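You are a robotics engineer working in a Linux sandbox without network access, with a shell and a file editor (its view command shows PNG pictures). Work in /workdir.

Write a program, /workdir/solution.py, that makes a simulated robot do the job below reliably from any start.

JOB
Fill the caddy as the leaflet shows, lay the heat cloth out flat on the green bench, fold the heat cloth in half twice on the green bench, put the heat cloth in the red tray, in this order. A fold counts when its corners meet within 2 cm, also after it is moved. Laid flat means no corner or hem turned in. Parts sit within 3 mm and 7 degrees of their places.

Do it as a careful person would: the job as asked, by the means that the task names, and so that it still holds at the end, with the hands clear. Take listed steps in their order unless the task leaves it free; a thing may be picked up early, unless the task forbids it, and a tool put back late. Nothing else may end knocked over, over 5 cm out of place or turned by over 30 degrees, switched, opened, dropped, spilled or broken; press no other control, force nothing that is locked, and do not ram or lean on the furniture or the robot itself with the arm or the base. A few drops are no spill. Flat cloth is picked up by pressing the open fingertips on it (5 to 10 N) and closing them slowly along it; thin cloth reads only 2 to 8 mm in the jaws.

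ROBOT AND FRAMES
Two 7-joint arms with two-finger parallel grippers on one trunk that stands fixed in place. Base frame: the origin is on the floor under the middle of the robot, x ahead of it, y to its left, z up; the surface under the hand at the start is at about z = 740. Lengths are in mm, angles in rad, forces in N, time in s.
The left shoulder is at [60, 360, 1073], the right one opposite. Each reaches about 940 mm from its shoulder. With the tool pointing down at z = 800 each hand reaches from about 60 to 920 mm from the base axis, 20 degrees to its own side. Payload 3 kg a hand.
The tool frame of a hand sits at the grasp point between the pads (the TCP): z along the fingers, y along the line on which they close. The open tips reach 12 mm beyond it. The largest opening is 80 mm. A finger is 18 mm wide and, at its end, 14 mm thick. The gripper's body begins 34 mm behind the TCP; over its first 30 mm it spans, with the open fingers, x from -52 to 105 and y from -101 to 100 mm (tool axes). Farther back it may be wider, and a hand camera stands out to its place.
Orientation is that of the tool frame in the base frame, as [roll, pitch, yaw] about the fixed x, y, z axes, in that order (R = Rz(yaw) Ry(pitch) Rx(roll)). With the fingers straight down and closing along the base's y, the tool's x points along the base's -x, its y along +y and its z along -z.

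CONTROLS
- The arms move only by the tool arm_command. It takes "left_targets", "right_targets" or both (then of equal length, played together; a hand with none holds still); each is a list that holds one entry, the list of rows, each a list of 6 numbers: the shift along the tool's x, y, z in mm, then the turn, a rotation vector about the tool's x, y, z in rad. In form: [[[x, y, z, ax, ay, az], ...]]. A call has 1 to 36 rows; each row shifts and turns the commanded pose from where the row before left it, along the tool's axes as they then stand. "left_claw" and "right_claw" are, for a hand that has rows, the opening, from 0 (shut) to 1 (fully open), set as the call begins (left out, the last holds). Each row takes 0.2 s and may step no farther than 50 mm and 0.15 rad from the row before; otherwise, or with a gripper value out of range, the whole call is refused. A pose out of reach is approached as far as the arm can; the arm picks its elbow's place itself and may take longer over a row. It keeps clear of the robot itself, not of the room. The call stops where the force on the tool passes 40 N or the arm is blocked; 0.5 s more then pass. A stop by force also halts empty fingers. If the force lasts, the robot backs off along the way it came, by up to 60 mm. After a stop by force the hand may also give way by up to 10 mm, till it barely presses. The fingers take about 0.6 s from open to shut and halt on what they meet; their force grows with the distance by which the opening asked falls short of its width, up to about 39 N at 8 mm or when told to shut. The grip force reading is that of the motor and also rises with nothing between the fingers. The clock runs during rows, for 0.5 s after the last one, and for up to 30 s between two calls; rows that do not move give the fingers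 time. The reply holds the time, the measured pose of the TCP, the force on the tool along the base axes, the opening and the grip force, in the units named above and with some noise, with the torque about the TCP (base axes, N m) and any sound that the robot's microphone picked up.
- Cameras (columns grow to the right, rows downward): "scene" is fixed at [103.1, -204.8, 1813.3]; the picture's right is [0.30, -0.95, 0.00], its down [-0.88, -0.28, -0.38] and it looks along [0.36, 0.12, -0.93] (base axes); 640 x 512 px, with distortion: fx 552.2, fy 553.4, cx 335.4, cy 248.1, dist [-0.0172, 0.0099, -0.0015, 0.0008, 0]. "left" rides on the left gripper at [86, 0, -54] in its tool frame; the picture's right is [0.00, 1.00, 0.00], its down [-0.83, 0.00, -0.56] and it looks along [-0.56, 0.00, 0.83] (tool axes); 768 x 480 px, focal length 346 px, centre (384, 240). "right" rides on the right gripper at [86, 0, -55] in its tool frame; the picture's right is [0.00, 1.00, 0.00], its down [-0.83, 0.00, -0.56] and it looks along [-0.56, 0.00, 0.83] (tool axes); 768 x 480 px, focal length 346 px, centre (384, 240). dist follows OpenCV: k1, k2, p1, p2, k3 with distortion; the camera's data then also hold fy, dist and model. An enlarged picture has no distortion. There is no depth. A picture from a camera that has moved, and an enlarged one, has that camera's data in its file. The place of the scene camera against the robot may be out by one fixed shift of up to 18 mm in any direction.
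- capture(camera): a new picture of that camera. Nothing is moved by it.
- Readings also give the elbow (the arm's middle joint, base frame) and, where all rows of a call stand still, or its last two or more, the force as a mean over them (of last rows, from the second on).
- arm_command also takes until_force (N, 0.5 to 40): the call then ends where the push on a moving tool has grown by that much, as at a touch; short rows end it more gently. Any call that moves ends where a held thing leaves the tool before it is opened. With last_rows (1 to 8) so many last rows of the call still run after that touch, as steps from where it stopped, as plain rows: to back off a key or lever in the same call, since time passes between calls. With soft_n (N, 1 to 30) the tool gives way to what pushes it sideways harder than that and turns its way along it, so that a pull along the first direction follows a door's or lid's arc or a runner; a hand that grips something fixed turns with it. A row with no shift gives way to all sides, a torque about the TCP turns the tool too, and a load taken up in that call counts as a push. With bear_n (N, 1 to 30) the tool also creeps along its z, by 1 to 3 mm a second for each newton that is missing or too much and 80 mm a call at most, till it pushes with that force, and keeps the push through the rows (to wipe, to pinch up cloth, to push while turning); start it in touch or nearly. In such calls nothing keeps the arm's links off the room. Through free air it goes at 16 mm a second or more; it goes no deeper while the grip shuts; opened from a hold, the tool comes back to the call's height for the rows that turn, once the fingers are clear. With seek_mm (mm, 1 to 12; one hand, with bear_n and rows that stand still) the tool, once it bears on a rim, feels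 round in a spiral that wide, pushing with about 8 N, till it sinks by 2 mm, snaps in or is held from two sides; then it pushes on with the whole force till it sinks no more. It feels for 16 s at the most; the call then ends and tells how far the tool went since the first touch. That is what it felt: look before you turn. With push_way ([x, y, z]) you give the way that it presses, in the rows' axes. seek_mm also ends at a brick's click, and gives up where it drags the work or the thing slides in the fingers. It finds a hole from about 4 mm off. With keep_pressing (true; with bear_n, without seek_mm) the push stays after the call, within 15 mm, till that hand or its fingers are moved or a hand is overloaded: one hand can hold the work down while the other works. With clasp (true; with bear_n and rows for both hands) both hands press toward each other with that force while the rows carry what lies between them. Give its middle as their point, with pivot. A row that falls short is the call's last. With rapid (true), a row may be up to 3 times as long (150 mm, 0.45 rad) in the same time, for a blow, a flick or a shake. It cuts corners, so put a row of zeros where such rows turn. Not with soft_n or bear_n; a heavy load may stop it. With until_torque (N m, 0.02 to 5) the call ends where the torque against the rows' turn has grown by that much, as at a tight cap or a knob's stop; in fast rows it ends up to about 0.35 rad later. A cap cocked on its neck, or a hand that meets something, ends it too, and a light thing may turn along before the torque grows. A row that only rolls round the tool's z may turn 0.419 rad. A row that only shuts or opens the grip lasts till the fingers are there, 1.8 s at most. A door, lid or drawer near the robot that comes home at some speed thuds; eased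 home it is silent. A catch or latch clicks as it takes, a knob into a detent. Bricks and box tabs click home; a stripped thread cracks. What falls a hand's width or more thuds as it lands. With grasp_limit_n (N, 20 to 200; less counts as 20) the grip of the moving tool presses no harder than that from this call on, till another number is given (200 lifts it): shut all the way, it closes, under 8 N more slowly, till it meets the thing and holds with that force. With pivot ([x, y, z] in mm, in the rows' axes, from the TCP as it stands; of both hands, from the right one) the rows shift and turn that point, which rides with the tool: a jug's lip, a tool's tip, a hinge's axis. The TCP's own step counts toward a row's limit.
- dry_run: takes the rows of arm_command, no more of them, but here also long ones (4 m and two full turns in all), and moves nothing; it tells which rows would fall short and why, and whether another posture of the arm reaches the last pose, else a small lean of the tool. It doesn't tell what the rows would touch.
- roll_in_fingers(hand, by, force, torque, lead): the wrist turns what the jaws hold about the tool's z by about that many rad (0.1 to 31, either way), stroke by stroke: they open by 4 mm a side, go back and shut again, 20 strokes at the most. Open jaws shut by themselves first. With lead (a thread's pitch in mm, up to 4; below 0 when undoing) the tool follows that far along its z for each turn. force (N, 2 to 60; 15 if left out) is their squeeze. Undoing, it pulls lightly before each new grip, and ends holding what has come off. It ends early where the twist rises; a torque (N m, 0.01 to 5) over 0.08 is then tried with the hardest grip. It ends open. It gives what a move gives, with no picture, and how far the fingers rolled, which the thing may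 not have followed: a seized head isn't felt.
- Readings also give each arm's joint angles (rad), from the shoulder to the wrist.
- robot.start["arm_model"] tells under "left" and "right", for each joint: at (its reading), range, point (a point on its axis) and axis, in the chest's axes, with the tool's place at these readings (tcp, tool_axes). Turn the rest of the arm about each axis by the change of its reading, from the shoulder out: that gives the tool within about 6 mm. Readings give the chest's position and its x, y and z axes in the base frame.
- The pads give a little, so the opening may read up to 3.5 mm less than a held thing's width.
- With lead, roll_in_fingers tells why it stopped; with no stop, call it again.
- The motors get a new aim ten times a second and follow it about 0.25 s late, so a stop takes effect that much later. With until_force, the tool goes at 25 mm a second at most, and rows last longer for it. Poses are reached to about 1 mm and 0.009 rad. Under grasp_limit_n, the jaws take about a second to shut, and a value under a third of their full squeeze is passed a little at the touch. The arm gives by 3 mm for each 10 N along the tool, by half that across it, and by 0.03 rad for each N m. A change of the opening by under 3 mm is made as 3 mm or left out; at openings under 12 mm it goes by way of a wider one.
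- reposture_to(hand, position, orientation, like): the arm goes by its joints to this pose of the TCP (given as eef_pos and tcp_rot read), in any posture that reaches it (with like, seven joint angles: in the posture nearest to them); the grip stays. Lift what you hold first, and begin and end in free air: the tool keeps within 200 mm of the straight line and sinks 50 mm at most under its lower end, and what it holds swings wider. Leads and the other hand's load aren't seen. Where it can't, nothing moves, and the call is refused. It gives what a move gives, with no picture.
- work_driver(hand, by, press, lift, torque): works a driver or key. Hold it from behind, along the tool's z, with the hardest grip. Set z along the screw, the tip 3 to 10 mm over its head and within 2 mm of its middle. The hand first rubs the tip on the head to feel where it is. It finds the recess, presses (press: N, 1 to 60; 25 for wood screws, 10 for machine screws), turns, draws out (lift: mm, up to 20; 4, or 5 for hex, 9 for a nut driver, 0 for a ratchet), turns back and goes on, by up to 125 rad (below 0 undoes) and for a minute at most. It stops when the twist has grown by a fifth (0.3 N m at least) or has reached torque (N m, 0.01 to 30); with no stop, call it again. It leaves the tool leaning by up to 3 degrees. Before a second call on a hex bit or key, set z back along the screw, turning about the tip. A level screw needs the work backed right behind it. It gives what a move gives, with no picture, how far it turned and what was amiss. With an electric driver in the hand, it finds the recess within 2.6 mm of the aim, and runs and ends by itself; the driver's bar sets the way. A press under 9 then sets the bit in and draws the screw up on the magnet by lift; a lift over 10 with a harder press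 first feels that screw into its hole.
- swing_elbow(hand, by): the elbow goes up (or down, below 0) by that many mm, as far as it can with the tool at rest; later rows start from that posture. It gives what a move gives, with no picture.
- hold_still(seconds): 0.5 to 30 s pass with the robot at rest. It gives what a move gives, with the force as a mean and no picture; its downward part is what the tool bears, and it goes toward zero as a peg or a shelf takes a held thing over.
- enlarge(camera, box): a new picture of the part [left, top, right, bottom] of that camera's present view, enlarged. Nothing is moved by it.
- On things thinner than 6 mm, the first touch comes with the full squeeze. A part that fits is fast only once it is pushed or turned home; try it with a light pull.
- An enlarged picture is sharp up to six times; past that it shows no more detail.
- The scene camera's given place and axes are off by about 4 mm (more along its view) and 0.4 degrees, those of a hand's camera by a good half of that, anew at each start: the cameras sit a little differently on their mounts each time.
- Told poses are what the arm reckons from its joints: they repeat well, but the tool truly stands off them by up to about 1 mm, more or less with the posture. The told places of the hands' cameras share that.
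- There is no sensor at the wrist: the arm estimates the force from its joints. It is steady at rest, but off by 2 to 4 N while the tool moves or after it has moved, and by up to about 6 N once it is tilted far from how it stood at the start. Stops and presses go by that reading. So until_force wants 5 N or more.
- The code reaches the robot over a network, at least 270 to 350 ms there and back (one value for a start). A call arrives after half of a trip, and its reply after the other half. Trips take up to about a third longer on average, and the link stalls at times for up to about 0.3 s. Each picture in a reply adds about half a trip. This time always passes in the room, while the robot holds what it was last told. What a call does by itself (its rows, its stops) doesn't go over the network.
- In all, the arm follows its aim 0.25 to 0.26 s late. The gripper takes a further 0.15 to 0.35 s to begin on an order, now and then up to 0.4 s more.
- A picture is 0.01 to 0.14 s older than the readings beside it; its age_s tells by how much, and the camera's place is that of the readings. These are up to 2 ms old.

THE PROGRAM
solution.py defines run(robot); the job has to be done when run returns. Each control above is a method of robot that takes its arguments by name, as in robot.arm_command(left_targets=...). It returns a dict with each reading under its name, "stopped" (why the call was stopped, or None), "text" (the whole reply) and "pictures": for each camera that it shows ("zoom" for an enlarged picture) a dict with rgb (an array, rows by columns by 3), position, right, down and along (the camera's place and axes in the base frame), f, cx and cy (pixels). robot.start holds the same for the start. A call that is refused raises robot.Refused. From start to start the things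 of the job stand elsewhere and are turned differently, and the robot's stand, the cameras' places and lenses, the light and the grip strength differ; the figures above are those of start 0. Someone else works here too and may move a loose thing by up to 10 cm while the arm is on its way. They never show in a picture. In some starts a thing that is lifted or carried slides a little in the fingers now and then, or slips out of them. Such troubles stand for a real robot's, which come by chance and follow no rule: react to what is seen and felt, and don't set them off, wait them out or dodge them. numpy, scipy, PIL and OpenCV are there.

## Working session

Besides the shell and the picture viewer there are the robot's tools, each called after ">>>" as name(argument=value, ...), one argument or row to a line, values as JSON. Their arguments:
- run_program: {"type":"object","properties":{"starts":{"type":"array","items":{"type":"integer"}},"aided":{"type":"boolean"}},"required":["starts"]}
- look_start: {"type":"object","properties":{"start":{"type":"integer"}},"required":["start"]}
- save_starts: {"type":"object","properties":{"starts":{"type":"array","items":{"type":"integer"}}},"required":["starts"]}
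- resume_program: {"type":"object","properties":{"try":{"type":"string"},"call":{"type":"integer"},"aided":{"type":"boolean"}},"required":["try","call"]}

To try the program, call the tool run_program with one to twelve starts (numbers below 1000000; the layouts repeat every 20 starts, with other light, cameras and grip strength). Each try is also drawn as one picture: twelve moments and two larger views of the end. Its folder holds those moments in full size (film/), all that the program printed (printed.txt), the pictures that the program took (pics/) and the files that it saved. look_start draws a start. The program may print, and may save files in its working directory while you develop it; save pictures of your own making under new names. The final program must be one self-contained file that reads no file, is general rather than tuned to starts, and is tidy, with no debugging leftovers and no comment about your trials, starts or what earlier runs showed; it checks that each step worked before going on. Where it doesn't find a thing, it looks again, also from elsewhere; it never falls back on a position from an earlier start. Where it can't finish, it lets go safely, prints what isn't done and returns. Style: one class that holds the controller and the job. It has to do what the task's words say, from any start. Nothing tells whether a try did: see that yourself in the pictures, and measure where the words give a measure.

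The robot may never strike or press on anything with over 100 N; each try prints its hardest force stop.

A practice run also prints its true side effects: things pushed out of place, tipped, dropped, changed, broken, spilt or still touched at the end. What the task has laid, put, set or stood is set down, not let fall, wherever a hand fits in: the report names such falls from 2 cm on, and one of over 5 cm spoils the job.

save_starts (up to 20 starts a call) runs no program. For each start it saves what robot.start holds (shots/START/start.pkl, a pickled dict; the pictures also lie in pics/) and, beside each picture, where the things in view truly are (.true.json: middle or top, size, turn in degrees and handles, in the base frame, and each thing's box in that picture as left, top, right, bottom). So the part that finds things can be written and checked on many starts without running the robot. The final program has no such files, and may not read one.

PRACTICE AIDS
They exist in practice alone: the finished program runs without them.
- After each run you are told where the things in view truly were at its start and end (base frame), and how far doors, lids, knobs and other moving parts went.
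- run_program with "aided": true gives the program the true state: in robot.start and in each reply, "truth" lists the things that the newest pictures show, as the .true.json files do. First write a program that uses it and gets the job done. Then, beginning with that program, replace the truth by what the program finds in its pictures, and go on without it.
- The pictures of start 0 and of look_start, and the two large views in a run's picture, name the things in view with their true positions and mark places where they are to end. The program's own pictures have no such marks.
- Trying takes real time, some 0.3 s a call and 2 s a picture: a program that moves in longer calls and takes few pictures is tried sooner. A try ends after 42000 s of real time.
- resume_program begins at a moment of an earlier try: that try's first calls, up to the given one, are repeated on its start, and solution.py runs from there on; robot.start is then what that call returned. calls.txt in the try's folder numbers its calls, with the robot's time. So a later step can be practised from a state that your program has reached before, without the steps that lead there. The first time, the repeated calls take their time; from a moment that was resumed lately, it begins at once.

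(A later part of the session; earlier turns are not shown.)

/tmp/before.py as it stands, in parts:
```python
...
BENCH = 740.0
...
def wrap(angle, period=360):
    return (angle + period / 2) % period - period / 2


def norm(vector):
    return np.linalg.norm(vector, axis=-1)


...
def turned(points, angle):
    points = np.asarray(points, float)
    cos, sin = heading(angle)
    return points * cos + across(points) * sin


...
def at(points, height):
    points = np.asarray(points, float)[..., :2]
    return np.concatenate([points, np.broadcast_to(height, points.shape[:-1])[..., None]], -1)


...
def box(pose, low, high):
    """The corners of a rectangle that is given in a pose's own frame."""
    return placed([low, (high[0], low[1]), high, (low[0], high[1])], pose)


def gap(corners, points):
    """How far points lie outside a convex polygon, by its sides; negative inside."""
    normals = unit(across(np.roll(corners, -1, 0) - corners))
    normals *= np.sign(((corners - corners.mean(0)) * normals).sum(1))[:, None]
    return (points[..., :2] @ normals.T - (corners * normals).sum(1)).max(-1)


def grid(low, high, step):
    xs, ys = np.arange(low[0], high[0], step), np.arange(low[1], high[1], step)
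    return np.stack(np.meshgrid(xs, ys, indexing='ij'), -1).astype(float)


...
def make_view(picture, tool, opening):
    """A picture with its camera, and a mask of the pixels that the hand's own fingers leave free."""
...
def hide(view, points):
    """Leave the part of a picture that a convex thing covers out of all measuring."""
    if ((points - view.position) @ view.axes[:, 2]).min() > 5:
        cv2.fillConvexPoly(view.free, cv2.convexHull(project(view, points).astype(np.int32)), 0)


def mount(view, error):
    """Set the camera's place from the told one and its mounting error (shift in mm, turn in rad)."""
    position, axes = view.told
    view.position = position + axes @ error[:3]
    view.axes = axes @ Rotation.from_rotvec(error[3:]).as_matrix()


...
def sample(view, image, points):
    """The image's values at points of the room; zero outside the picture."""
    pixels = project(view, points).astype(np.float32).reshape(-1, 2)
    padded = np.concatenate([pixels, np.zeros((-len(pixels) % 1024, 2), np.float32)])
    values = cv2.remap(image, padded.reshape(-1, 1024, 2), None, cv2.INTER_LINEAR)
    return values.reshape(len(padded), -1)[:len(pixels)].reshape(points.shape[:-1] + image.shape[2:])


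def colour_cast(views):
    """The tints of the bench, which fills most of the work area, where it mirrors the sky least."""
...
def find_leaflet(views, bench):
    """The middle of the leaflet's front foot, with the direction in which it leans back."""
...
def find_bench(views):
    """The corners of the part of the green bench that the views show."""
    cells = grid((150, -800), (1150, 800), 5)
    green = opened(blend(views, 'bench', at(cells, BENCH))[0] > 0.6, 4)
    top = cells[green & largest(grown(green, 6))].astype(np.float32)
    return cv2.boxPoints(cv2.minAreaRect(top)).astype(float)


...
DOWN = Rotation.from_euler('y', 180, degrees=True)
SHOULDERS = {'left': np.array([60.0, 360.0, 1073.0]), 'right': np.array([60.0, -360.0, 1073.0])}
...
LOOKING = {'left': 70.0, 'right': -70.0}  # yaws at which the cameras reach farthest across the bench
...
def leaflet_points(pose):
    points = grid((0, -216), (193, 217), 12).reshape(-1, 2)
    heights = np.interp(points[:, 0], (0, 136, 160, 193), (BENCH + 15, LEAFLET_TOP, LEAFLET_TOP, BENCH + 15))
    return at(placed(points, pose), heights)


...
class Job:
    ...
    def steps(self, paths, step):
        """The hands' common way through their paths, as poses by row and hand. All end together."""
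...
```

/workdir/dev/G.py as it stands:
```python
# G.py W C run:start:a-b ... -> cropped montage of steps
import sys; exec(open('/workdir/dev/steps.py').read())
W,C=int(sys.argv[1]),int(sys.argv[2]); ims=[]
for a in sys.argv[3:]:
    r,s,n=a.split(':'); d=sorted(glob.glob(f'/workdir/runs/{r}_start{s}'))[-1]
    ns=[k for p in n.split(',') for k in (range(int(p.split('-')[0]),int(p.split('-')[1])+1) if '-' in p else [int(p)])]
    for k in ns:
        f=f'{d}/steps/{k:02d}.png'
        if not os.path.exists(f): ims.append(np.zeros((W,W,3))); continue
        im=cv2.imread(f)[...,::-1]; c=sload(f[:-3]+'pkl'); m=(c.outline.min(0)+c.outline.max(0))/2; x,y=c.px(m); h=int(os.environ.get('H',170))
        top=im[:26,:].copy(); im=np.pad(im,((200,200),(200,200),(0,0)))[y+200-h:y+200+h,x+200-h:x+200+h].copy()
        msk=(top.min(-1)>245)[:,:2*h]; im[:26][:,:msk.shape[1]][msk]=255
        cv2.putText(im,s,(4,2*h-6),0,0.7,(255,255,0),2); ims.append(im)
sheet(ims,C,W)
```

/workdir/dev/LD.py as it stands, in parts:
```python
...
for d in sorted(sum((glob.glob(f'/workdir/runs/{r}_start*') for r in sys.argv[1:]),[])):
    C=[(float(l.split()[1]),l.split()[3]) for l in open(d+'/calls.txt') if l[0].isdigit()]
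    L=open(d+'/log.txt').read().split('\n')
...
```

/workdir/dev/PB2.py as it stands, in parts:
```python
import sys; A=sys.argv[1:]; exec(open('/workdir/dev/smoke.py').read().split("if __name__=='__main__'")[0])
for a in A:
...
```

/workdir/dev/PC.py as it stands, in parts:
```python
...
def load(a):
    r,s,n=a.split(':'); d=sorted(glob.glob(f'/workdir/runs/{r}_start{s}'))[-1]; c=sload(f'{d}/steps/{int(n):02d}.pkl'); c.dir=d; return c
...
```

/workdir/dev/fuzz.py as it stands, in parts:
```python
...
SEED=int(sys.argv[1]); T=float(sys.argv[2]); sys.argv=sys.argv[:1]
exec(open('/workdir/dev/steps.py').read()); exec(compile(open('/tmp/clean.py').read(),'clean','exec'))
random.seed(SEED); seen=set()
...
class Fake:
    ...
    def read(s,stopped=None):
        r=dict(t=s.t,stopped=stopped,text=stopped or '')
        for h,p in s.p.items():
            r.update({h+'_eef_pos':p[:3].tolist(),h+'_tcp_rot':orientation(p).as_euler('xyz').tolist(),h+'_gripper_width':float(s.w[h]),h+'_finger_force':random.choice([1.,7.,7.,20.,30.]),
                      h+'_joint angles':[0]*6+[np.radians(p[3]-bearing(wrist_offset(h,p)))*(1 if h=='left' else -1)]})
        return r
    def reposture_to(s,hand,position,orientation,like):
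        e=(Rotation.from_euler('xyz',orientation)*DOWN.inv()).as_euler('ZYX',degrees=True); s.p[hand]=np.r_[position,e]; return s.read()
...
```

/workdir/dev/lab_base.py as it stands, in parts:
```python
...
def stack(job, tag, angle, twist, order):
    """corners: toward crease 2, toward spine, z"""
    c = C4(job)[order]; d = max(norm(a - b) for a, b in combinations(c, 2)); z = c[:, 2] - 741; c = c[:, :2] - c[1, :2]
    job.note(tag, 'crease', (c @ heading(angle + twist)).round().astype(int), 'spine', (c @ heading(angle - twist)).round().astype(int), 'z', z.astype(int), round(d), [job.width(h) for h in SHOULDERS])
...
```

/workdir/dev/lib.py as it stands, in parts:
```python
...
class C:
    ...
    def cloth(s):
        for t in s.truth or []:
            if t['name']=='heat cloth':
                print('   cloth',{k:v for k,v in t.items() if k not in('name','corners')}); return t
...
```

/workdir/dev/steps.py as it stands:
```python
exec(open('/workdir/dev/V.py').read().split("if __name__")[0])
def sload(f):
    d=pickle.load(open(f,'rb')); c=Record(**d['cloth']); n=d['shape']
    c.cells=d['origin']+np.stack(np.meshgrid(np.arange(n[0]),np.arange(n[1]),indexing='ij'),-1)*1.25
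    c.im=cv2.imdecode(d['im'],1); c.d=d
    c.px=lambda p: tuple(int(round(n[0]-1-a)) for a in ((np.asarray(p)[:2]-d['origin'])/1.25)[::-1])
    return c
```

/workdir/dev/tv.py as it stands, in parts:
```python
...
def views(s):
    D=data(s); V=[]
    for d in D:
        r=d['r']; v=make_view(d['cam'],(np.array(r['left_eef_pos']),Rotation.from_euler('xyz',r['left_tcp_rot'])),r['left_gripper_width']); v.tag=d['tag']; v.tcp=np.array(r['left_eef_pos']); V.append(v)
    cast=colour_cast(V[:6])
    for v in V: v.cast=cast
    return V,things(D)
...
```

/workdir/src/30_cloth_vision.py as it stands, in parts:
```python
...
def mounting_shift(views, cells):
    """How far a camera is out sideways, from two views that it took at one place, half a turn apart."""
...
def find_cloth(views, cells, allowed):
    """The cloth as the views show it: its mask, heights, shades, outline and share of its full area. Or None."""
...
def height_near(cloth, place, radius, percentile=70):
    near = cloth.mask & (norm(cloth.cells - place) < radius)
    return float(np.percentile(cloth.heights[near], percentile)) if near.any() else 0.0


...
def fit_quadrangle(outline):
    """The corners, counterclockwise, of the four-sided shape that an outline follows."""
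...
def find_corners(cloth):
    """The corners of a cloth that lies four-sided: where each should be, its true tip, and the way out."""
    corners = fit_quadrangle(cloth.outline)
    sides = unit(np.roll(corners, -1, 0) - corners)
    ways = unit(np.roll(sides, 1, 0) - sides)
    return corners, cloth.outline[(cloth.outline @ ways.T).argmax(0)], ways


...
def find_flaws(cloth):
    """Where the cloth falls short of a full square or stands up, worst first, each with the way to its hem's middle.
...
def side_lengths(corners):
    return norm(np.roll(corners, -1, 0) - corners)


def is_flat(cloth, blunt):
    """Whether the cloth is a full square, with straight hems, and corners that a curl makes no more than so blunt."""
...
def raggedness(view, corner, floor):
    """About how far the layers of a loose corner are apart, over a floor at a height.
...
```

```bash
cd /workdir && cat > dev/RC.py <<'E'
# reconstruct cloth looks from a clean run's pics
import sys,json; exec(open('/workdir/dev/steps.py').read())
CA=np.array([[0,1,0],[-.829,0,-.559],[-.559,0,.829]]).T
def pview(d,f,cast=None,err=None):
    j=json.load(open(f'{d}/pics/{f}.json')); j['rgb']=cv2.imread(f'{d}/pics/{f}.png')[...,::-1]
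    A=np.stack([j['right'],j['down'],j['along']],1); R=Rotation.from_matrix(A@CA.T); tcp=j['position']-R.apply((86,0,-54.5))
    v=make_view(j,(tcp,R),80); v.cast=cast; v.yaw=(R*DOWN.inv()).as_euler('ZYX',degrees=True)[0]
    if err is not None: mount(v,err)
    return v
def ortho(cloth,views):
    pts = at(cloth.cells, BENCH + np.where(cloth.mask, cv2.GaussianBlur(cloth.heights, (0, 0), 2), 1.5))
    v = views[-1]; im = sample(v, v.rgb, pts); free = sample(v, v.free, pts) > 0.99
    for v in views[:-1]:
        im[~free] = sample(v, v.rgb, pts)[~free]; free |= sample(v, v.free, pts) > 0.99
    im = im * 170 / np.percentile(im[cloth.mask].max(-1), 80)
    return np.ascontiguousarray(np.clip(im, 0, 255).astype(np.uint8)[::-1, ::-1])
def recon(d):
    T={int(l.split()[0]):float(l.split()[1]) for l in open(d+'/calls.txt')}
    P=sorted((int(os.path.basename(f).split('_')[0]),os.path.basename(f)[:-5]) for f in glob.glob(d+'/pics/*.json')); J={n:json.load(open(f'{d}/pics/{f}.json')) for n,f in P}
    sv=[pview(d,f) for n,f in P if 3<n and 'left' in f][:6]; cast={'left':colour_cast(sv)}
    for v in sv: v.cast=cast['left']
    bench=find_bench(sv); r=[(n,f) for n,f in P if n>3 and 'right' in f]; rv=[pview(d,f) for n,f in r[:2]]; cast['right']=rv[0].cast=rv[1].cast=colour_cast(rv)
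    bench=box((0,0,0),(bench[:,0].min(),find_bench(rv)[:,1].min()),bench.max(0)); leaf=find_leaflet(sv,bench)
    P=[p for p in P if p[0]>r[1][0]]; err={}
    for h,fs in (('left',P[:2]),('right',P[2:4])):
        pl=(SHOULDERS[h][:2]+(420,0))*(1,.45); err[h]=np.r_[mounting_shift([pview(d,f,cast[h]) for n,f in fs],grid(pl-300,pl+300,1.5)),0,0,0,0]
    os.makedirs(d+'/steps',exist_ok=True); k=0; out=open(d+'/rc.txt','w')
    for i in range(len(P)-2):
        if not (all('zoom' in f for n,f in P[i:i+3]) and J[P[i][0]]['along'][2]>-.99 and J[P[i+1][0]]['along'][2]>-.99): continue
        y=pview(d,P[i+2][1]).yaw; h=min(LOOKING,key=lambda h:abs(wrap(y-LOOKING[h])))
        V=[pview(d,f,cast[h],err[h]) for n,f in P[i:i+3]]; place=V[2].position[:2]-turned((20,0),y)
        for v in V: hide(v,leaflet_points(leaf))
        cells=grid(place-260,place+260,1.25)[:416,:416]; c=find_cloth(V,cells,gap(bench,cells)<-3)
        if c is None: continue
        k+=1; t=T[P[i+2][0]]; im=ortho(c,V); tag=''
        if c.share>.8: tag=f"{'FLAT' if is_flat(c,8) else 'flat' if is_flat(c,14) else ''}"; more=[(f.place.round().astype(int).tolist(),round(f.lack),round(f.height),round(f.thickness),'T'*bool(f.tent)) for f in find_flaws(c)][:5]
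        else:
            more=np.sort(side_lengths(fit_quadrangle(c.outline))).round().astype(int).tolist(); corners=[Record(place=tip,way=way,height=min(height_near(c,tip-way*14,14,85),20)) for _,tip,way in zip(*find_corners(c))]
            for n,f in P[i+3:i+5]:
                if 'zoom' not in f or J[n]['f']<900: break
                v=pview(d,f,cast[h],err[h]); co=min(corners,key=lambda co:norm(co.place-v.position[:2])); more.append(('rag',n,round(float(raggedness(v,co,0)),1),co.height))
        print(k,'call',P[i][0],f't{t:.0f} {c.share:.2f}',c.centre.round(),tag,more,file=out,flush=True)
        pickle.dump(dict(cloth={a:b for a,b in vars(c).items() if a!='cells'},origin=c.cells[0,0],shape=c.cells.shape,im=cv2.imencode('.jpg',im,[1,95])[1],truth=None,plan=None,t=t,known=dict(bench=bench,leaflet=leaf)),open(f'{d}/steps/{k:02d}.pkl','wb'))
        cv2.putText(im,f"{k} t{t:.0f} {c.share:.2f} {tag}",(4,20),0,0.7,(255,255,255),2); cv2.imwrite(f'{d}/steps/{k:02d}.png',im[...,::-1])
if __name__=='__main__':
    for a in sys.argv[1:]: recon(f'/workdir/runs/{a}')
E
grep -n "^LOOKING" src/*.py; (OMP_NUM_THREADS=1 python dev/RC.py 171_start606 171_start608 171_start607 171_start613 > /tmp/rc.txt 2>&1 &); time OMP_NUM_THREADS=1 python dev/RC.py 171_start614; cat runs/171_start614/rc.txt | cut -c1-200 | sed 's/, /,/g'; cat /tmp/rc.txt
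```

```text
src/20_hand.py:12:LOOKING = {'left': 70.0, 'right': -70.0}  # yaws at which the cameras reach farthest across the bench
1 call 240 t516 0.35 [570. -73.]  [156,248,254,255]
2 call 283 t615 0.99 [528. -66.]  [([674,68],39,8,8,''),([656,91],21,8,8,''),([689,51],18,9,9,'T'),([687,-228],2,15,14,'')]
3 call 289 t634 0.99 [528. -66.]  [([676,65],39,9,8,'T'),([657,90],19,8,7,''),([690,48],18,8,9,''),([687,-229],2,15,14,'')]
4 call 330 t733 1.03 [537. -95.]  [([677,60],28,7,7,'')]
5 call 346 t778 1.02 [538. -97.]  [([679,57],27,7,7,'')]
6 call 387 t894 1.03 [ 531. -103.]  [([674,50],27,7,7,'')]
7 call 416 t981 1.03 [511. -94.] flat [([363,73],13,23,19,'T'),([682,65],5,15,15,''),([681,31],0,15,10,''),([660,-264],10,10,3,'')]
8 call 432 t1032 1.03 [511. -94.] flat [([358,69],14,10,10,''),([687,64],2,10,10,''),([660,-264],9,10,2,'')]
9 call 449 t1085 1.03 [511. -94.] flat [([353,77],4,13,12,''),([687,64],2,12,12,''),([660,-264],9,10,3,'')]
10 call 465 t1130 1.03 [511. -94.] flat [([354,77],4,13,12,''),([687,64],2,10,10,''),([661,-263],9,10,3,'')]
11 call 481 t1164 1.04 [514. -95.] FLAT [([354,75],5,13,11,''),([688,63],1,10,9,'')]
12 call 497 t1214 1.04 [514. -95.] FLAT [([354,76],5,13,11,''),([688,63],1,10,10,'')]
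13 call 525 t1279 0.53 [567. -87.]  [168,169,337,338,('rag',531,15.0,17.0),('rag',533,10.0,9.0)]
14 call 564 t1369 0.28 [ 624. -119.]  [165,166,176,187]
15 call 570 t1380 0.28 [ 624. -119.]  [165,166,176,187]
16 call 603 t1461 0.32 [608. -67.]  [131,169,269,290]
17 call 642 t1561 0.53 [473. -64.]  [169,243,308,389]
18 call 682 t1651 0.68 [591. -73.]  [294,317,329,340]
19 call 688 t1665 0.68 [591. -74.]  [296,316,331,339]
20 call 729 t1779 1.01 [519. -99.]  [([352,-237],12,19,19,'T')]
21 call 772 t1889 1.03 [531. -98.] flat [([368,-252],9,17,17,'T')]
22 call 789 t1941 1.03 [531. -98.]  [([376,-249],20,10,10,'T')]
23 call 804 t1986 1.03 [531. -98.]  [([376,-248],20,10,9,'T')]
24 call 819 t2041 1.03 [531. -98.]  [([377,-249],21,11,11,'T')]
25 call 848 t2126 1.03 [539. -98.]  [([374,-238],0,15,14,''),([374,66],2,12,13,''),([690,-248],23,4,3,''),([378,-269],5,10,13,''),([706,67],4,9,9,'')]
26 call 865 t2180 1.00 [ 542. -101.]  [([388,-268],6,13,13,''),([379,63],4,12,13,''),([692,-251],19,5,4,''),([708,56],4,9,8,'')]
27 call 884 t2237 1.00 [ 542. -101.]  [([693,-250],20,5,4,''),([380,62],4,12,13,''),([384,-269],5,10,9,''),([709,56],4,10,10,'')]
28 call 909 t2290 1.00 [ 541. -101.]  [([693,-250],19,5,5,''),([709,56],4,10,10,''),([385,-271],4,9,10,'')]
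29 call 924 t2327 1.00 [ 542. -102.]  [([694,-251],19,5,4,''),([708,56],4,9,9,'')]
30 call 940 t2378 1.01 [ 540. -100.]  [([693,-252],19,5,4,'')]
31 call 958 t2433 1.00 [ 553. -113.]  [([708,-265],20,3,3,''),([398,-279],1,9,8,'')]
32 call 987 t2511 1.01 [505. -94.]  [([347,-239],21,14,12,'T'),([349,46],10,4,4,'')]
33 call 993 t2528 1.01 [505. -94.]  [([347,-239],21,13,10,'T'),([349,46],11,4,4,'')]
34 call 1009 t2561 1.01 [504. -94.]  [([333,-252],3,15,15,'')]
35 call 1025 t2611 1.03 [506. -92.] FLAT [([333,-253],2,15,15,'')]
36 call 1040 t2649 1.03 [506. -92.] FLAT [([333,-251],2,14,14,'')]
37 call 1068 t2714 0.53 [568. -93.]  [168,168,336,337,('rag',1074,17.0,19.0),('rag',1076,7.3,7.0)]
38 call 1105 t2802 0.26 [ 614. -123.]  [167,169,169,173,('rag',1111,24.3,9.0)]
39 call 1140 t2890 0.27 [ 613. -132.]  [168,168,169,174,('rag',1146,16.6,9.0)]
40 call 1166 t2950 0.27 [ 612. -142.]  [168,168,170,174,('rag',1172,16.6,10.0)]
41 call 1203 t3037 0.27 [ 617. -157.]  [166,172,173,177,('rag',1209,22.5,10.0)]
42 call 1222 t3079 0.27 [ 617. -157.]  [166,171,173,177]
43 call 1255 t3158 0.39 [584. -82.]  [111,152,390,423]
44 call 1293 t3253 0.49 [446. -44.]  [227,275,283,458]
45 call 1299 t3272 0.49 [445. -42.]  [189,228,461,464]
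46 call 1339 t3370 0.50 [ 579. -120.]  [194,220,464,464]
47 call 1379 t3474 0.54 [611. -72.]  [203,213,346,400]
48 call 1416 t3562 0.87 [ 532. -117.]  [([390,-110],46,19,19,'T'),([387,-245],15,9,10,'T'),([465,-278],0,15,15,'T'),([402,63],3,11,12,'T'),([684,19],9,10,4,'')]
49 call 1455 t3664 1.02 [535. -89.]  [([386,-230],30,13,11,'T')]
50 call 1493 t3783 1.02 [536. -95.]  [([390,-240],30,12,10,'T')]
51 call 1527 t3890 1.02 [542. -96.]  [([689,-243],28,6,6,''),([379,33],3,16,15,''),([383,64],9,15,15,''),([379,-265],3,12,14,''),([706,69],5,11,10,'')]
52 call 1543 t3939 0.98 [543. -98.]  [([691,-244],19,7,6,''),([383,31],7,15,15,''),([388,63],13,10,15,''),([389,-266],4,12,12,''),([708,58],4,10,10,'')]
53 call 1559 t3987 0.96 [544. -97.]  [([688,-241],18,8,7,''),([388,-209],14,10,9,'T'),([391,60],13,11,15,''),([394,-266],5,13,12,''),([710,57],5,12,10,'')]
54 call 1575 t4023 0.97 [542. -95.]  [([688,-241],16,8,7,''),([388,-220],14,9,9,'T'),([577,-254],14,5,6,''),([394,-266],4,11,11,''),([377,62],6,9,9,'')]
55 call 1591 t4056 0.98 [541. -97.]  [([685,-245],17,9,8,'T'),([709,59],4,11,11,''),([378,62],6,10,11,''),([575,-256],14,3,4,''),([676,62],11,4,3,'')]
56 call 1606 t4112 0.98 [541. -97.]  [([688,-242],18,8,7,''),([377,61],5,9,10,''),([571,-257],14,3,3,'')]
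57 call 1622 t4166 1.01 [ 543. -102.]  [([691,-255],23,8,7,''),([378,61],5,10,10,'')]
58 call 1637 t4208 1.01 [ 543. -102.]  [([690,-255],24,8,7,''),([708,60],3,10,10,''),([380,62],5,9,11,''),([382,-270],0,9,9,'')]
59 call 1666 t4286 1.02 [505. -90.]  [([353,-236],27,14,13,'T')]
60 call 1672 t4303 1.02 [505. -90.]  [([354,-235],28,13,11,'T')]
61 call 1692 t4368 1.03 [505. -90.]  [([346,-241],19,19,19,'T')]
62 call 1709 t4416 1.01 [503. -89.]  [([341,-232],20,11,10,'T')]
63 call 1730 t4484 1.01 [503. -89.]  [([342,-232],20,9,9,'T')]
64 call 1760 t4579 1.02 [ 541. -101.]  [([688,-253],25,7,6,''),([380,65],7,15,15,''),([377,-238],0,15,15,''),([380,-265],5,13,14,''),([707,61],4,11,11,'')]
65 call 1777 t4633 0.97 [ 542. -101.]  [([686,-252],19,8,7,''),([377,52],9,15,15,'T'),([386,-238],12,12,11,'T'),([390,-267],6,12,12,''),([708,52],4,12,11,'')]
66 call 1793 t4676 0.98 [ 541. -101.]  [([688,-250],18,8,8,''),([387,-244],13,14,12,'T'),([390,-269],4,12,13,''),([376,61],5,10,10,''),([709,52],3,10,10,'')]
67 call 1809 t4715 1.00 [ 539. -102.]  [([683,-255],22,9,8,'T'),([709,52],3,11,11,''),([378,63],4,10,11,'')]
68 call 1824 t4747 1.00 [ 540. -101.]  [([679,-260],21,10,8,'T'),([379,64],2,10,11,''),([712,57],1,9,8,'')]
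69 call 1839 t4794 1.00 [ 540. -102.]  [([682,-257],21,9,8,'T'),([379,63],3,10,11,'')]
70 call 1854 t4845 1.02 [537. -99.]  [([685,-253],22,8,7,''),([709,59],0,9,8,''),([376,71],3,9,10,'')]
71 call 1869 t4896 0.99 [ 553. -114.]  [([702,-270],20,6,5,''),([719,41],0,10,10,''),([391,56],3,10,10,'')]
72 call 1898 t4966 1.03 [499. -99.]  [([347,-253],23,11,10,'T')]
73 call 1904 t4979 1.03 [499. -99.]  [([347,-252],23,11,11,'T')]
74 call 1920 t5022 1.03 [498. -99.]  [([344,-255],19,18,17,'T')]
75 call 1936 t5063 1.02 [ 498. -100.]  [([346,-254],20,10,10,'T')]
76 call 1952 t5099 1.02 [ 498. -101.] flat [([340,-260],13,23,19,'T')]
77 call 1982 t5166 0.52 [564. -90.]  [167,168,335,338,('rag',1988,18.0,20),('rag',1990,5.5,6.0)]
78 call 2022 t5260 0.28 [ 624. -116.]  [166,167,178,187]
79 call 2028 t5271 0.28 [ 624. -116.]  [166,167,179,187]
80 call 2060 t5345 0.35 [583. -57.]  [153,186,232,373]
81 call 2098 t5423 0.58 [457. -62.]  [281,301,307,308]
82 call 2104 t5437 0.58 [457. -62.]  [282,300,307,307]
83 call 2143 t5519 0.99 [532. -84.]  [([383,54],31,12,12,'T'),([688,77],11,18,19,'T'),([696,60],0,17,17,'T'),([657,79],13,7,19,'')]
84 call 2188 t5616 0.98 [530. -65.]  [([381,78],31,12,11,'T'),([643,81],29,19,19,'T'),([684,80],23,13,15,'T'),([695,65],2,15,15,'T')]
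85 call 2234 t5711 1.00 [530. -83.]  [([380,60],32,12,11,'T'),([655,73],20,17,17,'T'),([680,74],16,14,15,'T'),([693,58],0,15,14,'T')]
86 call 2279 t5853 0.95 [526. -66.]  [([664,50],56,18,21,'T'),([628,78],50,23,25,'T'),([381,82],30,13,12,'T'),([675,48],28,17,19,'T'),([636,-217],12,4,3,'')]
87 call 2313 t5944 1.01 [506. -63.]  [([665,74],19,10,11,'T'),([674,53],10,13,13,'T')]
88 call 2319 t5961 1.01 [507. -63.]  [([665,75],19,10,11,'T'),([674,46],8,15,14,'T'),([359,116],4,9,7,'')]
89 call 2335 t6007 1.01 [510. -61.]  [([674,76],22,7,7,''),([366,118],3,9,9,'')]
Traceback (most recent call last):
  File "/workdir/dev/RC.py", line 46, in <module>
    for a in sys.argv[1:]: recon(f'/workdir/runs/{a}')
                           ~~~~~^^^^^^^^^^^^^^^^^^^^^^
  File "/workdir/dev/RC.py", line 35, in recon
    k+=1; t=T[P[i+2][0]]; im=ortho(c,V); tag=''
            ~^^^^^^^^^^^
KeyError: 1457Traceback (most recent call last):
  File "/workdir/dev/RC.py", line 46, in <module>
    for a in sys.argv[1:]: recon(f'/workdir/runs/{a}')
                           ~~~~~^^^^^^^^^^^^^^^^^^^^^^
  File "/workdir/dev/RC.py", line 35, in recon
    k+=1; t=T[P[i+2][0]]; im=ortho(c,V); tag=''
            ~^^^^^^^^^^^
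KeyError: 2355

real	4m1.070s
user	3m43.125s
sys	0m9.140s
```

```bash
cd /workdir && sed -i 's/t=T\[P\[i+2\]\[0\]\]/t=T[min(P[i+2][0],max(T))]/' dev/RC.py && (OMP_NUM_THREADS=1 python dev/RC.py 171_start608 171_start605 171_start611 > /tmp/rc.txt 2>&1 &) ; OMP_NUM_THREADS=1 python dev/RC.py 171_start607 171_start613 171_start610 171_start612; sleep 5; for s in 606 608 607 613; do echo == $s; cat runs/171_start$s/rc.txt | sed 's/, /,/g; s/call [0-9]* //' | cut -c1-130; done; H=175 python dev/G.py 260 6 171:614:2,4,7,12,13,14,20,21,22,25,31,36,37,38,41,49,51,58
```

```text
== 606
1 t477 0.37 [605. -43.]  [218,221,225,265]
2 t580 0.93 [ 533. -128.]  [([360,-199],0,27,27,'T'),([463,-273],37,6,3,''),([698,-286],10,10,2,'')]
3 t686 1.00 [ 527. -156.]  [([647,15],20,2,6,''),([622,18],16,7,7,'')]
4 t743 1.00 [ 528. -155.]  [([648,19],18,5,6,''),([625,23],11,7,6,'')]
5 t839 1.02 [ 521. -142.] FLAT [([697,-293],2,15,13,'')]
6 t881 1.03 [ 522. -142.] FLAT []
7 t918 1.03 [ 524. -144.] FLAT []
8 t948 1.03 [ 524. -144.] FLAT []
9 t1042 0.51 [492. -12.]  [165,165,334,335,('rag',436,8.4,6.0),('rag',438,4.0,6.0)]
10 t1164 0.27 [ 577. -123.]  [166,167,176,179,('rag',489,32.2,7.0)]
11 t1182 0.27 [ 577. -123.]  [166,167,176,178]
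12 t1261 0.40 [ 566. -162.]  [132,178,396,404]
13 t1354 0.51 [ 614. -187.]  [39,296,321,494]
14 t1367 0.50 [ 614. -187.]  [165,224,308,479]
15 t1464 0.90 [ 504. -180.]  [([361,-251],49,3,10,''),([381,-311],33,8,8,''),([647,-298],36,3,4,''),([400,-323],21,9,11,'T'),([649
16 t1572 1.00 [ 528. -114.] flat [([353,17],11,15,11,'')]
17 t1600 1.00 [ 528. -114.]  [([354,16],11,17,10,'')]
18 t1717 1.00 [ 530. -138.] flat [([359,2],11,15,11,'T')]
19 t1763 1.02 [ 528. -136.]  [([359,4],15,9,8,'T')]
20 t1801 1.00 [ 527. -134.] flat [([353,6],10,10,6,''),([704,-279],7,9,6,'')]
21 t1844 1.01 [ 526. -133.] FLAT []
22 t1893 1.01 [ 525. -134.] FLAT []
23 t1972 0.52 [526. -89.]  [168,168,329,336,('rag',798,4.7,4.0),('rag',800,9.0,11.0)]
24 t2058 0.26 [ 574. -118.]  [163,167,172,174]
25 t2097 0.27 [552. -56.]  [164,167,174,177,('rag',853,22.6,8.0)]
26 t2100 0.27 [552. -56.]  [164,167,174,177]
27 t2158 0.26 [549. -63.]  [166,167,171,175]
28 t2246 0.36 [ 609. -106.]  [104,150,342,358]
29 t2352 0.43 [ 439. -100.]  [152,173,265,288]
30 t2465 0.86 [ 538. -151.]  [([473,-272],66,27,29,'T'),([679,-327],20,10,11,'T'),([687,-292],12,1,2,'')]
31 t2575 1.02 [ 534. -138.] FLAT [([380,-312],3,11,13,'')]
32 t2609 1.02 [ 534. -138.] FLAT [([381,-313],3,10,12,'')]
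33 t2668 0.52 [527. -91.]  [166,169,331,335,('rag',1090,4.4,4.0),('rag',1092,17.0,19.0)]
34 t2754 0.26 [ 573. -120.]  [164,168,174,174,('rag',1130,33.0,9.0)]
35 t2768 0.26 [ 573. -120.]  [164,169,173,174]
36 t2861 0.31 [ 606. -127.]  [142,148,271,305]
37 t2981 0.39 [ 433. -110.]  [171,200,238,338]
38 t3073 1.01 [ 532. -145.] FLAT []
39 t3108 1.01 [ 532. -146.] FLAT []
40 t3170 0.51 [526. -92.]  [165,166,329,336,('rag',1301,6.0,8.0),('rag',1303,31.2,20)]
41 t3193 0.51 [526. -92.]  [165,166,329,336]
42 t3304 0.95 [ 514. -140.]  [([375,-165],35,27,25,'T'),([357,-306],6,10,9,'')]
43 t3419 1.02 [ 531. -141.] FLAT []
44 t3480 0.52 [528. -90.]  [167,167,333,337,('rag',1420,6.5,8.0),('rag',1422,10.0,12.0)]
== 608
1 t474 0.36 [582.  10.]  [191,230,233,238]
2 t568 0.99 [528.  -5.]  [([693,99],5,25,21,'T'),([646,141],21,6,7,''),([692,129],13,11,13,'T'),([690,-168],6,11,10,''),([625,-170
3 t584 0.99 [529.  -5.]  [([696,96],3,25,23,'T'),([644,141],22,7,8,''),([689,131],14,10,12,'T'),([690,-168],6,10,11,''),([626,-170
4 t656 0.42 [617.  15.]  [170,199,269,328]
5 t676 0.42 [615.  14.]  [170,200,283,318]
6 t768 0.49 [603.  -2.]  [205,249,304,447]
7 t850 0.79 [574. -20.]  [256,270,308,341]
8 t1006 0.91 [541. -21.]  [([620,119],51,21,25,'T'),([642,-161],44,5,5,''),([376,143],6,23,21,'T'),([373,115],9,15,15,'T'),([693,1
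9 t1097 1.06 [553. -15.] FLAT [([378,-141],0,17,17,''),([730,139],4,13,11,'T'),([380,-173],5,10,14,''),([711,-187],6,9,9,'T')]
10 t1163 0.54 [565. -10.]  [171,171,339,341,('rag',522,17.0,19.0)]
11 t1179 0.54 [565. -10.]  [171,171,339,341]
12 t1289 1.00 [531. -25.]  [([385,-22],25,27,33,'T'),([693,137],4,11,11,'T')]
13 t1397 1.07 [552. -19.] FLAT [([724,142],4,10,9,'T')]
14 t1453 0.54 [570. -10.]  [170,170,341,345,('rag',642,13.0,15.0),('rag',644,8.0,10.0)]
15 t1524 0.28 [615. -26.]  [168,170,174,187]
16 t1542 0.28 [615. -26.]  [168,171,174,186]
17 t1621 0.34 [ 578. -119.]  [142,148,301,309]
18 t1725 0.43 [465. -65.]  [181,232,264,282]
19 t1811 0.34 [638. -46.]  [111,243,248,268]
20 t1921 0.19 [705.  72.]  [137,143,150,178]
21 t1931 0.20 [702.  70.]  [148,150,151,162]
22 t2005 0.31 [601. -77.]  [96,112,359,369]
23 t2020 0.31 [599. -75.]  [79,118,360,365]
24 t2115 0.61 [619. -45.]  [184,286,322,364]
25 t2128 0.61 [618. -45.]  [161,289,330,380]
26 t2241 0.91 [527. -22.]  [([364,-78],69,21,21,'T'),([434,142],60,21,21,'T'),([496,144],52,19,29,'T'),([366,-41],51,19,19,'T'),([
27 t2355 1.05 [544. -27.] FLAT [([384,-165],0,23,10,'T'),([386,-194],4,9,11,'T')]
28 t2389 1.05 [544. -27.] FLAT [([385,-169],0,23,11,'T'),([367,133],3,10,10,'T'),([704,145],1,10,10,''),([387,-196],5,9,11,'')]
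29 t2456 0.54 [565. -10.]  [169,170,337,346,('rag',1061,9.0,11.0),('rag',1063,12.0,14.0)]
30 t2546 0.28 [624. -20.]  [167,167,175,187]
31 t2562 0.28 [624. -20.]  [166,167,175,187]
32 t2636 0.32 [619. -66.]  [127,134,288,345]
33 t2738 0.44 [625. -59.]  [188,198,413,454]
34 t2756 0.44 [624. -57.]  [177,205,411,454]
35 t2866 0.98 [542. -37.]  [([680,112],25,21,21,'T'),([692,99],21,15,17,'T'),([451,126],16,6,7,''),([420,-189],15,8,7,''),([382,18
36 t2961 1.04 [540. -26.] FLAT [([368,-195],0,13,14,''),([378,138],5,11,14,''),([708,140],1,11,11,'')]
37 t2991 1.04 [540. -26.] FLAT [([377,137],5,15,15,'T'),([368,-195],0,11,13,''),([712,136],1,11,11,'T')]
38 t3053 0.53 [580.  -4.]  [166,172,335,340,('rag',1311,15.0,17.0),('rag',1313,8.0,10.0)]
39 t3219 0.52 [595.  -9.]  [165,170,327,339]
40 t3342 0.97 [542. -22.]  [([386,5],22,23,23,'T'),([695,37],19,8,7,''),([388,-185],4,17,17,'T'),([685,153],3,15,13,''),([382,139]
41 t3447 1.05 [548. -13.] FLAT [([719,144],5,21,17,''),([383,-140],2,16,11,'T'),([381,-180],1,13,17,''),([383,158],3,11,10,'T')]
42 t3494 1.05 [548. -14.] FLAT [([384,-139],3,17,13,'T'),([383,157],4,10,10,'T'),([380,-180],0,9,17,''),([719,-180],0,9,10,'T'),([
43 t3532 1.05 [548. -14.] FLAT [([721,144],4,17,17,''),([383,-134],2,15,11,'T'),([380,-181],0,10,13,''),([386,159],4,10,10,'')]
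44 t3603 0.54 [490. -10.]  [170,171,342,342,('rag',1523,12.0,14.0),('rag',1525,15.0,17.0)]
45 t3633 0.27 [623. -23.]  [169,170,170,175]
46 t3633 0.27 [607.  34.]  [170,171,171,174,('rag',1573,15.0,17.0)]
47 t3633 0.27 [ 534. -283.]  [170,171,171,174,('rag',1611,20.9,20)]
== 607
1 t464 0.28 [ 502. -127.]  [146,182,215,220]
2 t566 1.02 [ 513. -144.] flat [([642,43],8,10,8,'')]
3 t678 1.03 [ 529. -177.] flat [([669,2],10,10,8,'')]
4 t717 1.02 [ 531. -175.] flat [([672,5],8,10,5,'')]
5 t803 1.02 [ 533. -173.] flat [([671,6],11,10,7,'')]
6 t923 1.03 [ 527. -173.] flat [([672,3],10,10,7,''),([378,-344],9,10,6,'')]
7 t965 1.03 [ 526. -172.] flat [([379,-344],9,10,5,'')]
8 t1022 1.03 [ 526. -172.] FLAT []
9 t1098 0.53 [ 507. -169.]  [169,169,337,338,('rag',464,7.9,7.0),('rag',466,7.0,9.0)]
10 t1186 0.27 [ 543. -222.]  [164,169,172,176,('rag',502,15.7,11.0)]
11 t1266 0.27 [ 442. -458.]  [165,165,174,179,('rag',538,23.6,17.0)]
12 t1307 0.27 [ 442. -523.]  [165,166,174,178]
13 t1391 0.42 [ 551. -192.]  [167,193,303,432]
14 t1479 0.50 [ 463. -201.]  [255,258,318,331]
15 t1591 1.02 [ 520. -135.] flat [([646,52],10,15,14,'T')]
16 t1605 1.02 [ 520. -135.]  [([649,38],6,15,14,'T'),([643,49],14,14,15,'T')]
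17 t1701 1.02 [ 519. -151.] FLAT []
18 t1762 1.02 [ 519. -151.] FLAT []
19 t1850 0.53 [ 493. -147.]  [168,170,333,339,('rag',762,8.1,8.0),('rag',764,6.0,8.0)]
20 t1906 0.26 [ 548. -224.]  [164,168,170,171]
21 t1906 0.26 [ 596. -198.]  [165,169,170,172,('rag',815,13.4,13.0)]
22 t1906 0.26 [ 445. -441.]  [164,166,170,171,('rag',851,14.5,15.0)]
== 613
1 t527 0.38 [492. -85.]  [186,235,262,286]
2 t663 1.02 [ 471. -155.] FLAT [([671,-271],3,15,13,'')]
3 t700 1.02 [ 472. -156.] FLAT [([675,-278],0,11,9,'')]
4 t740 1.02 [ 472. -156.] FLAT [([677,-278],0,11,9,'')]
5 t834 0.53 [ 511. -171.]  [168,169,336,341,('rag',338,12.4,6.0),('rag',340,5.0,7.0)]
6 t920 0.27 [ 542. -220.]  [163,165,180,182]
7 t939 0.27 [ 542. -220.]  [163,165,180,182]
8 t1022 0.40 [ 514. -164.]  [136,149,359,404]
9 t1102 0.52 [ 409. -216.]  [205,270,295,323]
10 t1119 0.52 [ 410. -215.]  [192,275,283,322]
11 t1227 1.03 [ 460. -172.] FLAT []
12 t1257 1.03 [ 460. -172.] FLAT []
13 t1330 0.52 [ 476. -146.]  [164,167,334,342,('rag',543,10.8,5.0),('rag',545,5.0,7.0)]
14 t1432 0.27 [ 540. -218.]  [167,168,170,180,('rag',583,27.5,10.0)]
15 t1447 0.27 [ 540. -218.]  [167,168,170,180]
16 t1532 0.45 [ 498. -163.]  [151,176,366,419]
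17 t1620 0.69 [ 414. -105.]  [238,265,412,482]
18 t1635 0.72 [415. -94.]  [237,274,441,518]
19 t1728 0.91 [ 492. -126.]  [([591,7],73,12,21,'T'),([618,-25],53,17,15,'T'),([579,22],47,21,23,'T'),([559,-280],3,15,12,'T'),([3
20 t1842 0.94 [ 449. -171.]  [([313,-232],31,15,14,'T'),([337,-362],0,29,13,'T'),([256,-47],10,10,9,'')]
21 t1859 0.94 [ 450. -171.]  [([316,-245],32,12,12,'T'),([338,-362],0,13,12,''),([259,-46],10,10,6,'')]
22 t1978 1.03 [ 474. -131.] FLAT []
23 t2041 1.03 [ 473. -131.] FLAT []
24 t2135 0.53 [ 434. -171.]  [168,169,338,338,('rag',849,7.9,9.0),('rag',851,6.0,8.0)]
25 t2189 0.27 [ 545. -221.]  [165,169,172,172]
26 t2189 0.27 [ 604. -194.]  [166,168,172,172,('rag',902,11.0,13.0)]
27 t2189 0.27 [ 437. -445.]  [165,166,172,174,('rag',937,17.0,19.0)]
```

View /workdir/v/m.png

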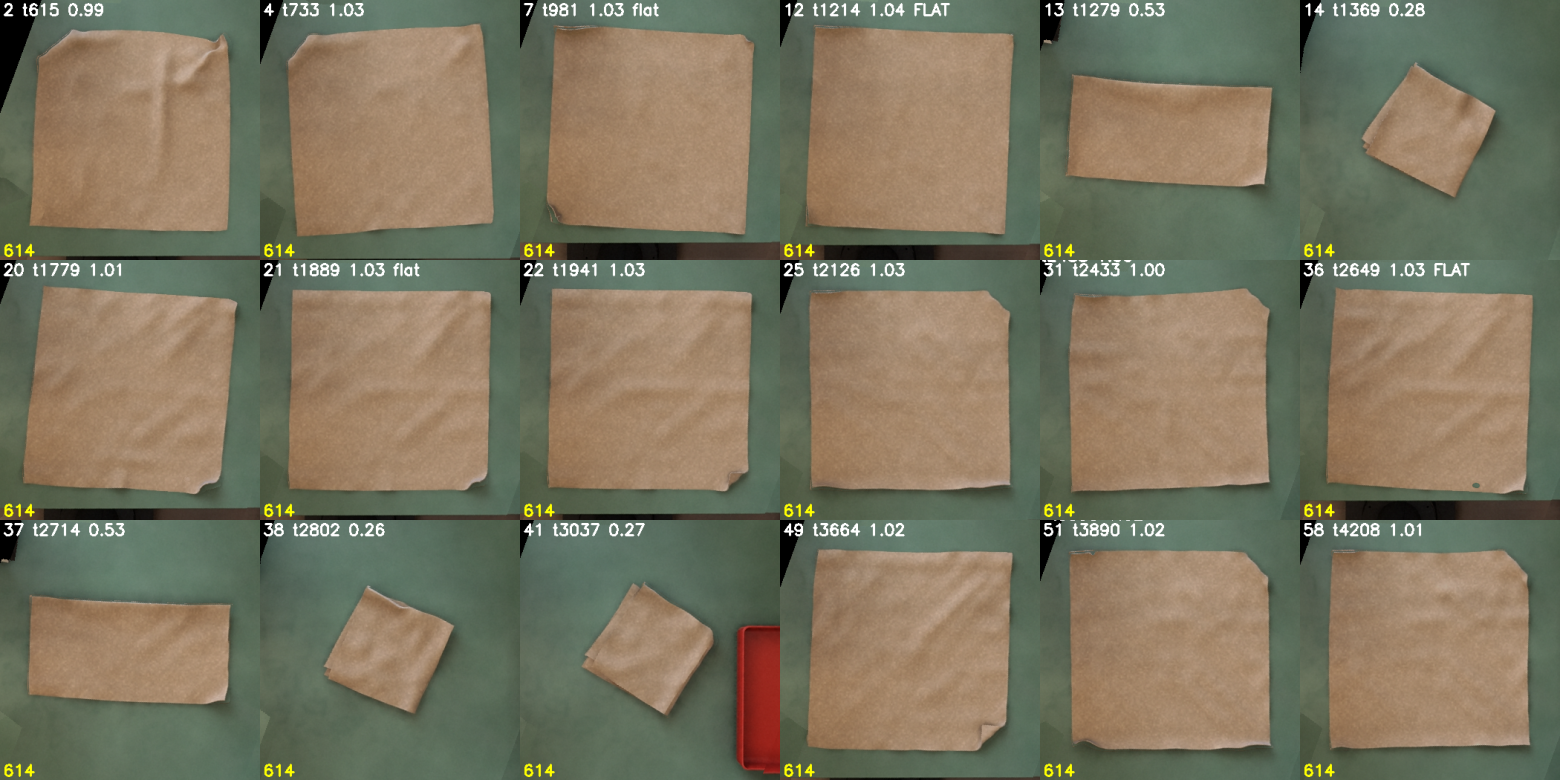

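```bash
cd /workdir && cat > dev/ACC.py <<'E'
import glob,re,numpy as np
rows=[]
for f in sorted(glob.glob('/workdir/runs/1[4-9]?_start*/log.txt')):
    run=f.split('/')[3]
    if int(run[:3])<150: continue
    L=open(f).read().split('\n'); moved=0
    for i,l in enumerate(L):
        if 'quartered' in l: moved=0
        if '] drawn' in l: moved+=1
        m=re.search(r'FOLDED 165.0 (\w+) \[(.*?)\] \[(.*?)\] \((\[\[.*\]\]), \[(\d+)\]',l)
        if not m: continue
        sides=np.array(m[2].split(),float); r=re.search(r'ragged \d+ \[.*?\] -?\d+ ([\d.]+) ([\d.]+)',' '.join(L[i+1:i+3]))
        if m[1]=='False' or not r: continue
        X=np.array(eval(m[4])); D2=max(np.linalg.norm((a-b)[:2]) for a in X for b in X)
        ex=max((sides[2:]-165).sum()-17,0); rows.append((float(r[1])+ex,run[:3]+'/'+run[9:],moved,float(r[1]),ex,float(r[2]),int(m[5]),round(D2),int(np.ptp(X[:,2]))))
print(len(rows),sum(r[2]>0 for r in rows))
for r in sorted(rows):
    if r[0]>15 or r[6]>15: print('%.1f %s mv%d rag %.1f ex %.0f h %.0f D %d D2 %d dz %d'%r)
E
python dev/ACC.py; H=110 python dev/G.py 260 6 171:606:10,25,34,40 171:608:15,30,45,46,47 171:607:10,11,22 171:613:6,14,27 171:614:14,78,38
```

```text
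135 45
11.8 169/576 mv0 rag 11.8 ex 0 h 10 D 17 D2 14 dz 12
13.2 155/320 mv2 rag 13.2 ex 0 h 13 D 18 D2 14 dz 14
14.3 158/350 mv1 rag 14.3 ex 0 h 20 D 17 D2 14 dz 14
14.5 155/327 mv0 rag 14.5 ex 0 h 15 D 26 D2 26 dz 9
14.6 155/330 mv0 rag 14.6 ex 0 h 8 D 22 D2 18 dz 15
14.6 155/327 mv0 rag 14.6 ex 0 h 14 D 26 D2 26 dz 9
14.9 155/327 mv0 rag 14.9 ex 0 h 14 D 26 D2 26 dz 9
15.0 155/330 mv1 rag 15.0 ex 0 h 17 D 17 D2 12 dz 14
15.3 166/484 mv0 rag 15.3 ex 0 h 8 D 15 D2 13 dz 7
15.5 166/486 mv1 rag 14.5 ex 1 h 12 D 14 D2 13 dz 5
15.7 155/325 mv1 rag 15.7 ex 0 h 17 D 20 D2 20 dz 13
16.0 155/329 mv0 rag 15.0 ex 1 h 11 D 10 D2 10 dz 4
16.0 162/428 mv1 rag 14.0 ex 2 h 20 D 27 D2 24 dz 19
16.4 158/349 mv0 rag 16.4 ex 0 h 15 D 15 D2 12 dz 11
16.4 163/475 mv0 rag 16.4 ex 0 h 11 D 12 D2 11 dz 5
16.7 160/406 mv0 rag 16.7 ex 0 h 10 D 18 D2 15 dz 10
16.8 169/550 mv0 rag 15.8 ex 1 h 11 D 19 D2 16 dz 9
17.0 155/329 mv1 rag 14.0 ex 3 h 14 D 11 D2 11 dz 5
17.0 160/412 mv0 rag 17.0 ex 0 h 19 D 19 D2 5 dz 19
17.1 158/350 mv0 rag 17.1 ex 0 h 14 D 17 D2 14 dz 13
17.3 167/495 mv0 rag 15.3 ex 2 h 10 D 12 D2 11 dz 4
17.5 162/453 mv0 rag 17.5 ex 0 h 11 D 17 D2 16 dz 8
17.5 166/486 mv0 rag 12.5 ex 5 h 8 D 12 D2 12 dz 5
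18.0 169/593 mv1 rag 16.0 ex 2 h 12 D 14 D2 13 dz 3
18.0 162/428 mv0 rag 17.0 ex 1 h 19 D 28 D2 24 dz 18
18.0 166/489 mv0 rag 15.0 ex 3 h 13 D 22 D2 21 dz 10
18.3 163/461 mv1 rag 12.3 ex 6 h 15 D 16 D2 16 dz 4
18.7 155/320 mv1 rag 17.7 ex 1 h 9 D 20 D2 18 dz 12
18.7 166/480 mv0 rag 14.7 ex 4 h 12 D 13 D2 13 dz 4
18.8 155/321 mv0 rag 18.8 ex 0 h 15 D 17 D2 16 dz 12
18.9 155/325 mv0 rag 18.9 ex 0 h 12 D 22 D2 22 dz 7
19.6 155/320 mv0 rag 18.6 ex 1 h 10 D 19 D2 17 dz 11
19.6 158/349 mv1 rag 18.6 ex 1 h 20 D 17 D2 13 dz 12
20.9 160/401 mv0 rag 20.9 ex 0 h 20 D 25 D2 24 dz 22
21.2 158/360 mv0 rag 21.2 ex 0 h 14 D 21 D2 17 dz 12
21.8 160/410 mv0 rag 18.8 ex 3 h 12 D 13 D2 13 dz 10
22.1 155/325 mv0 rag 21.1 ex 1 h 19 D 19 D2 13 dz 18
22.1 167/495 mv0 rag 17.1 ex 5 h 9 D 13 D2 13 dz 4
22.3 155/322 mv0 rag 18.3 ex 4 h 13 D 19 D2 15 dz 16
22.5 167/492 mv0 rag 18.5 ex 4 h 15 D 16 D2 13 dz 12
23.1 167/492 mv0 rag 19.1 ex 4 h 15 D 16 D2 13 dz 12
23.2 155/322 mv1 rag 20.2 ex 3 h 14 D 20 D2 16 dz 15
23.4 163/475 mv1 rag 15.4 ex 8 h 17 D 16 D2 14 dz 7
23.5 160/413 mv0 rag 22.5 ex 1 h 13 D 22 D2 22 dz 8
23.6 158/359 mv1 rag 18.6 ex 5 h 20 D 22 D2 16 dz 14
23.7 155/321 mv1 rag 17.7 ex 6 h 15 D 13 D2 12 dz 6
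23.8 163/473 mv0 rag 22.8 ex 1 h 19 D 20 D2 18 dz 17
24.1 163/463 mv0 rag 20.1 ex 4 h 9 D 17 D2 17 dz 4
24.2 160/403 mv0 rag 24.2 ex 0 h 11 D 22 D2 22 dz 1
24.3 158/359 mv0 rag 18.3 ex 6 h 17 D 23 D2 16 dz 17
24.7 170/580 mv0 rag 17.7 ex 7 h 10 D 13 D2 13 dz 5
25.4 169/574 mv1 rag 15.4 ex 10 h 17 D 21 D2 14 dz 15
26.1 166/480 mv1 rag 19.1 ex 7 h 15 D 16 D2 16 dz 5
26.1 155/323 mv0 rag 26.1 ex 0 h 12 D 28 D2 27 dz 7
26.6 163/467 mv0 rag 26.6 ex 0 h 19 D 22 D2 18 dz 14
27.2 155/331 mv0 rag 25.2 ex 2 h 8 D 25 D2 25 dz 3
27.3 163/472 mv1 rag 19.3 ex 8 h 17 D 21 D2 19 dz 15
28.4 158/370 mv0 rag 28.4 ex 0 h 11 D 29 D2 28 dz 3
28.7 163/472 mv0 rag 19.7 ex 9 h 12 D 19 D2 17 dz 13
29.3 163/466 mv0 rag 23.3 ex 6 h 11 D 25 D2 24 dz 17
29.4 160/403 mv0 rag 23.4 ex 6 h 19 D 20 D2 18 dz 17
29.9 166/489 mv1 rag 22.9 ex 7 h 15 D 24 D2 23 dz 10
30.2 158/355 mv0 rag 29.2 ex 1 h 10 D 27 D2 26 dz 4
30.8 163/460 mv0 rag 21.8 ex 9 h 12 D 19 D2 17 dz 10
31.1 160/410 mv0 rag 27.1 ex 4 h 10 D 26 D2 26 dz 2
31.7 166/483 mv0 rag 22.7 ex 9 h 9 D 21 D2 20 dz 6
32.7 167/507 mv0 rag 29.7 ex 3 h 10 D 37 D2 34 dz 13
33.5 166/483 mv1 rag 25.5 ex 8 h 8 D 20 D2 19 dz 7
35.0 163/467 mv0 rag 32.0 ex 3 h 11 D 31 D2 30 dz 7
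35.8 167/503 mv0 rag 23.8 ex 12 h 9 D 21 D2 20 dz 6
35.9 167/507 mv0 rag 29.9 ex 6 h 10 D 38 D2 36 dz 13
39.7 167/503 mv0 rag 24.7 ex 15 h 9 D 21 D2 21 dz 6
39.7 169/571 mv0 rag 36.7 ex 3 h 12 D 36 D2 36 dz 15
52.9 160/407 mv0 rag 44.9 ex 8 h 14 D 46 D2 44 dz 12
```

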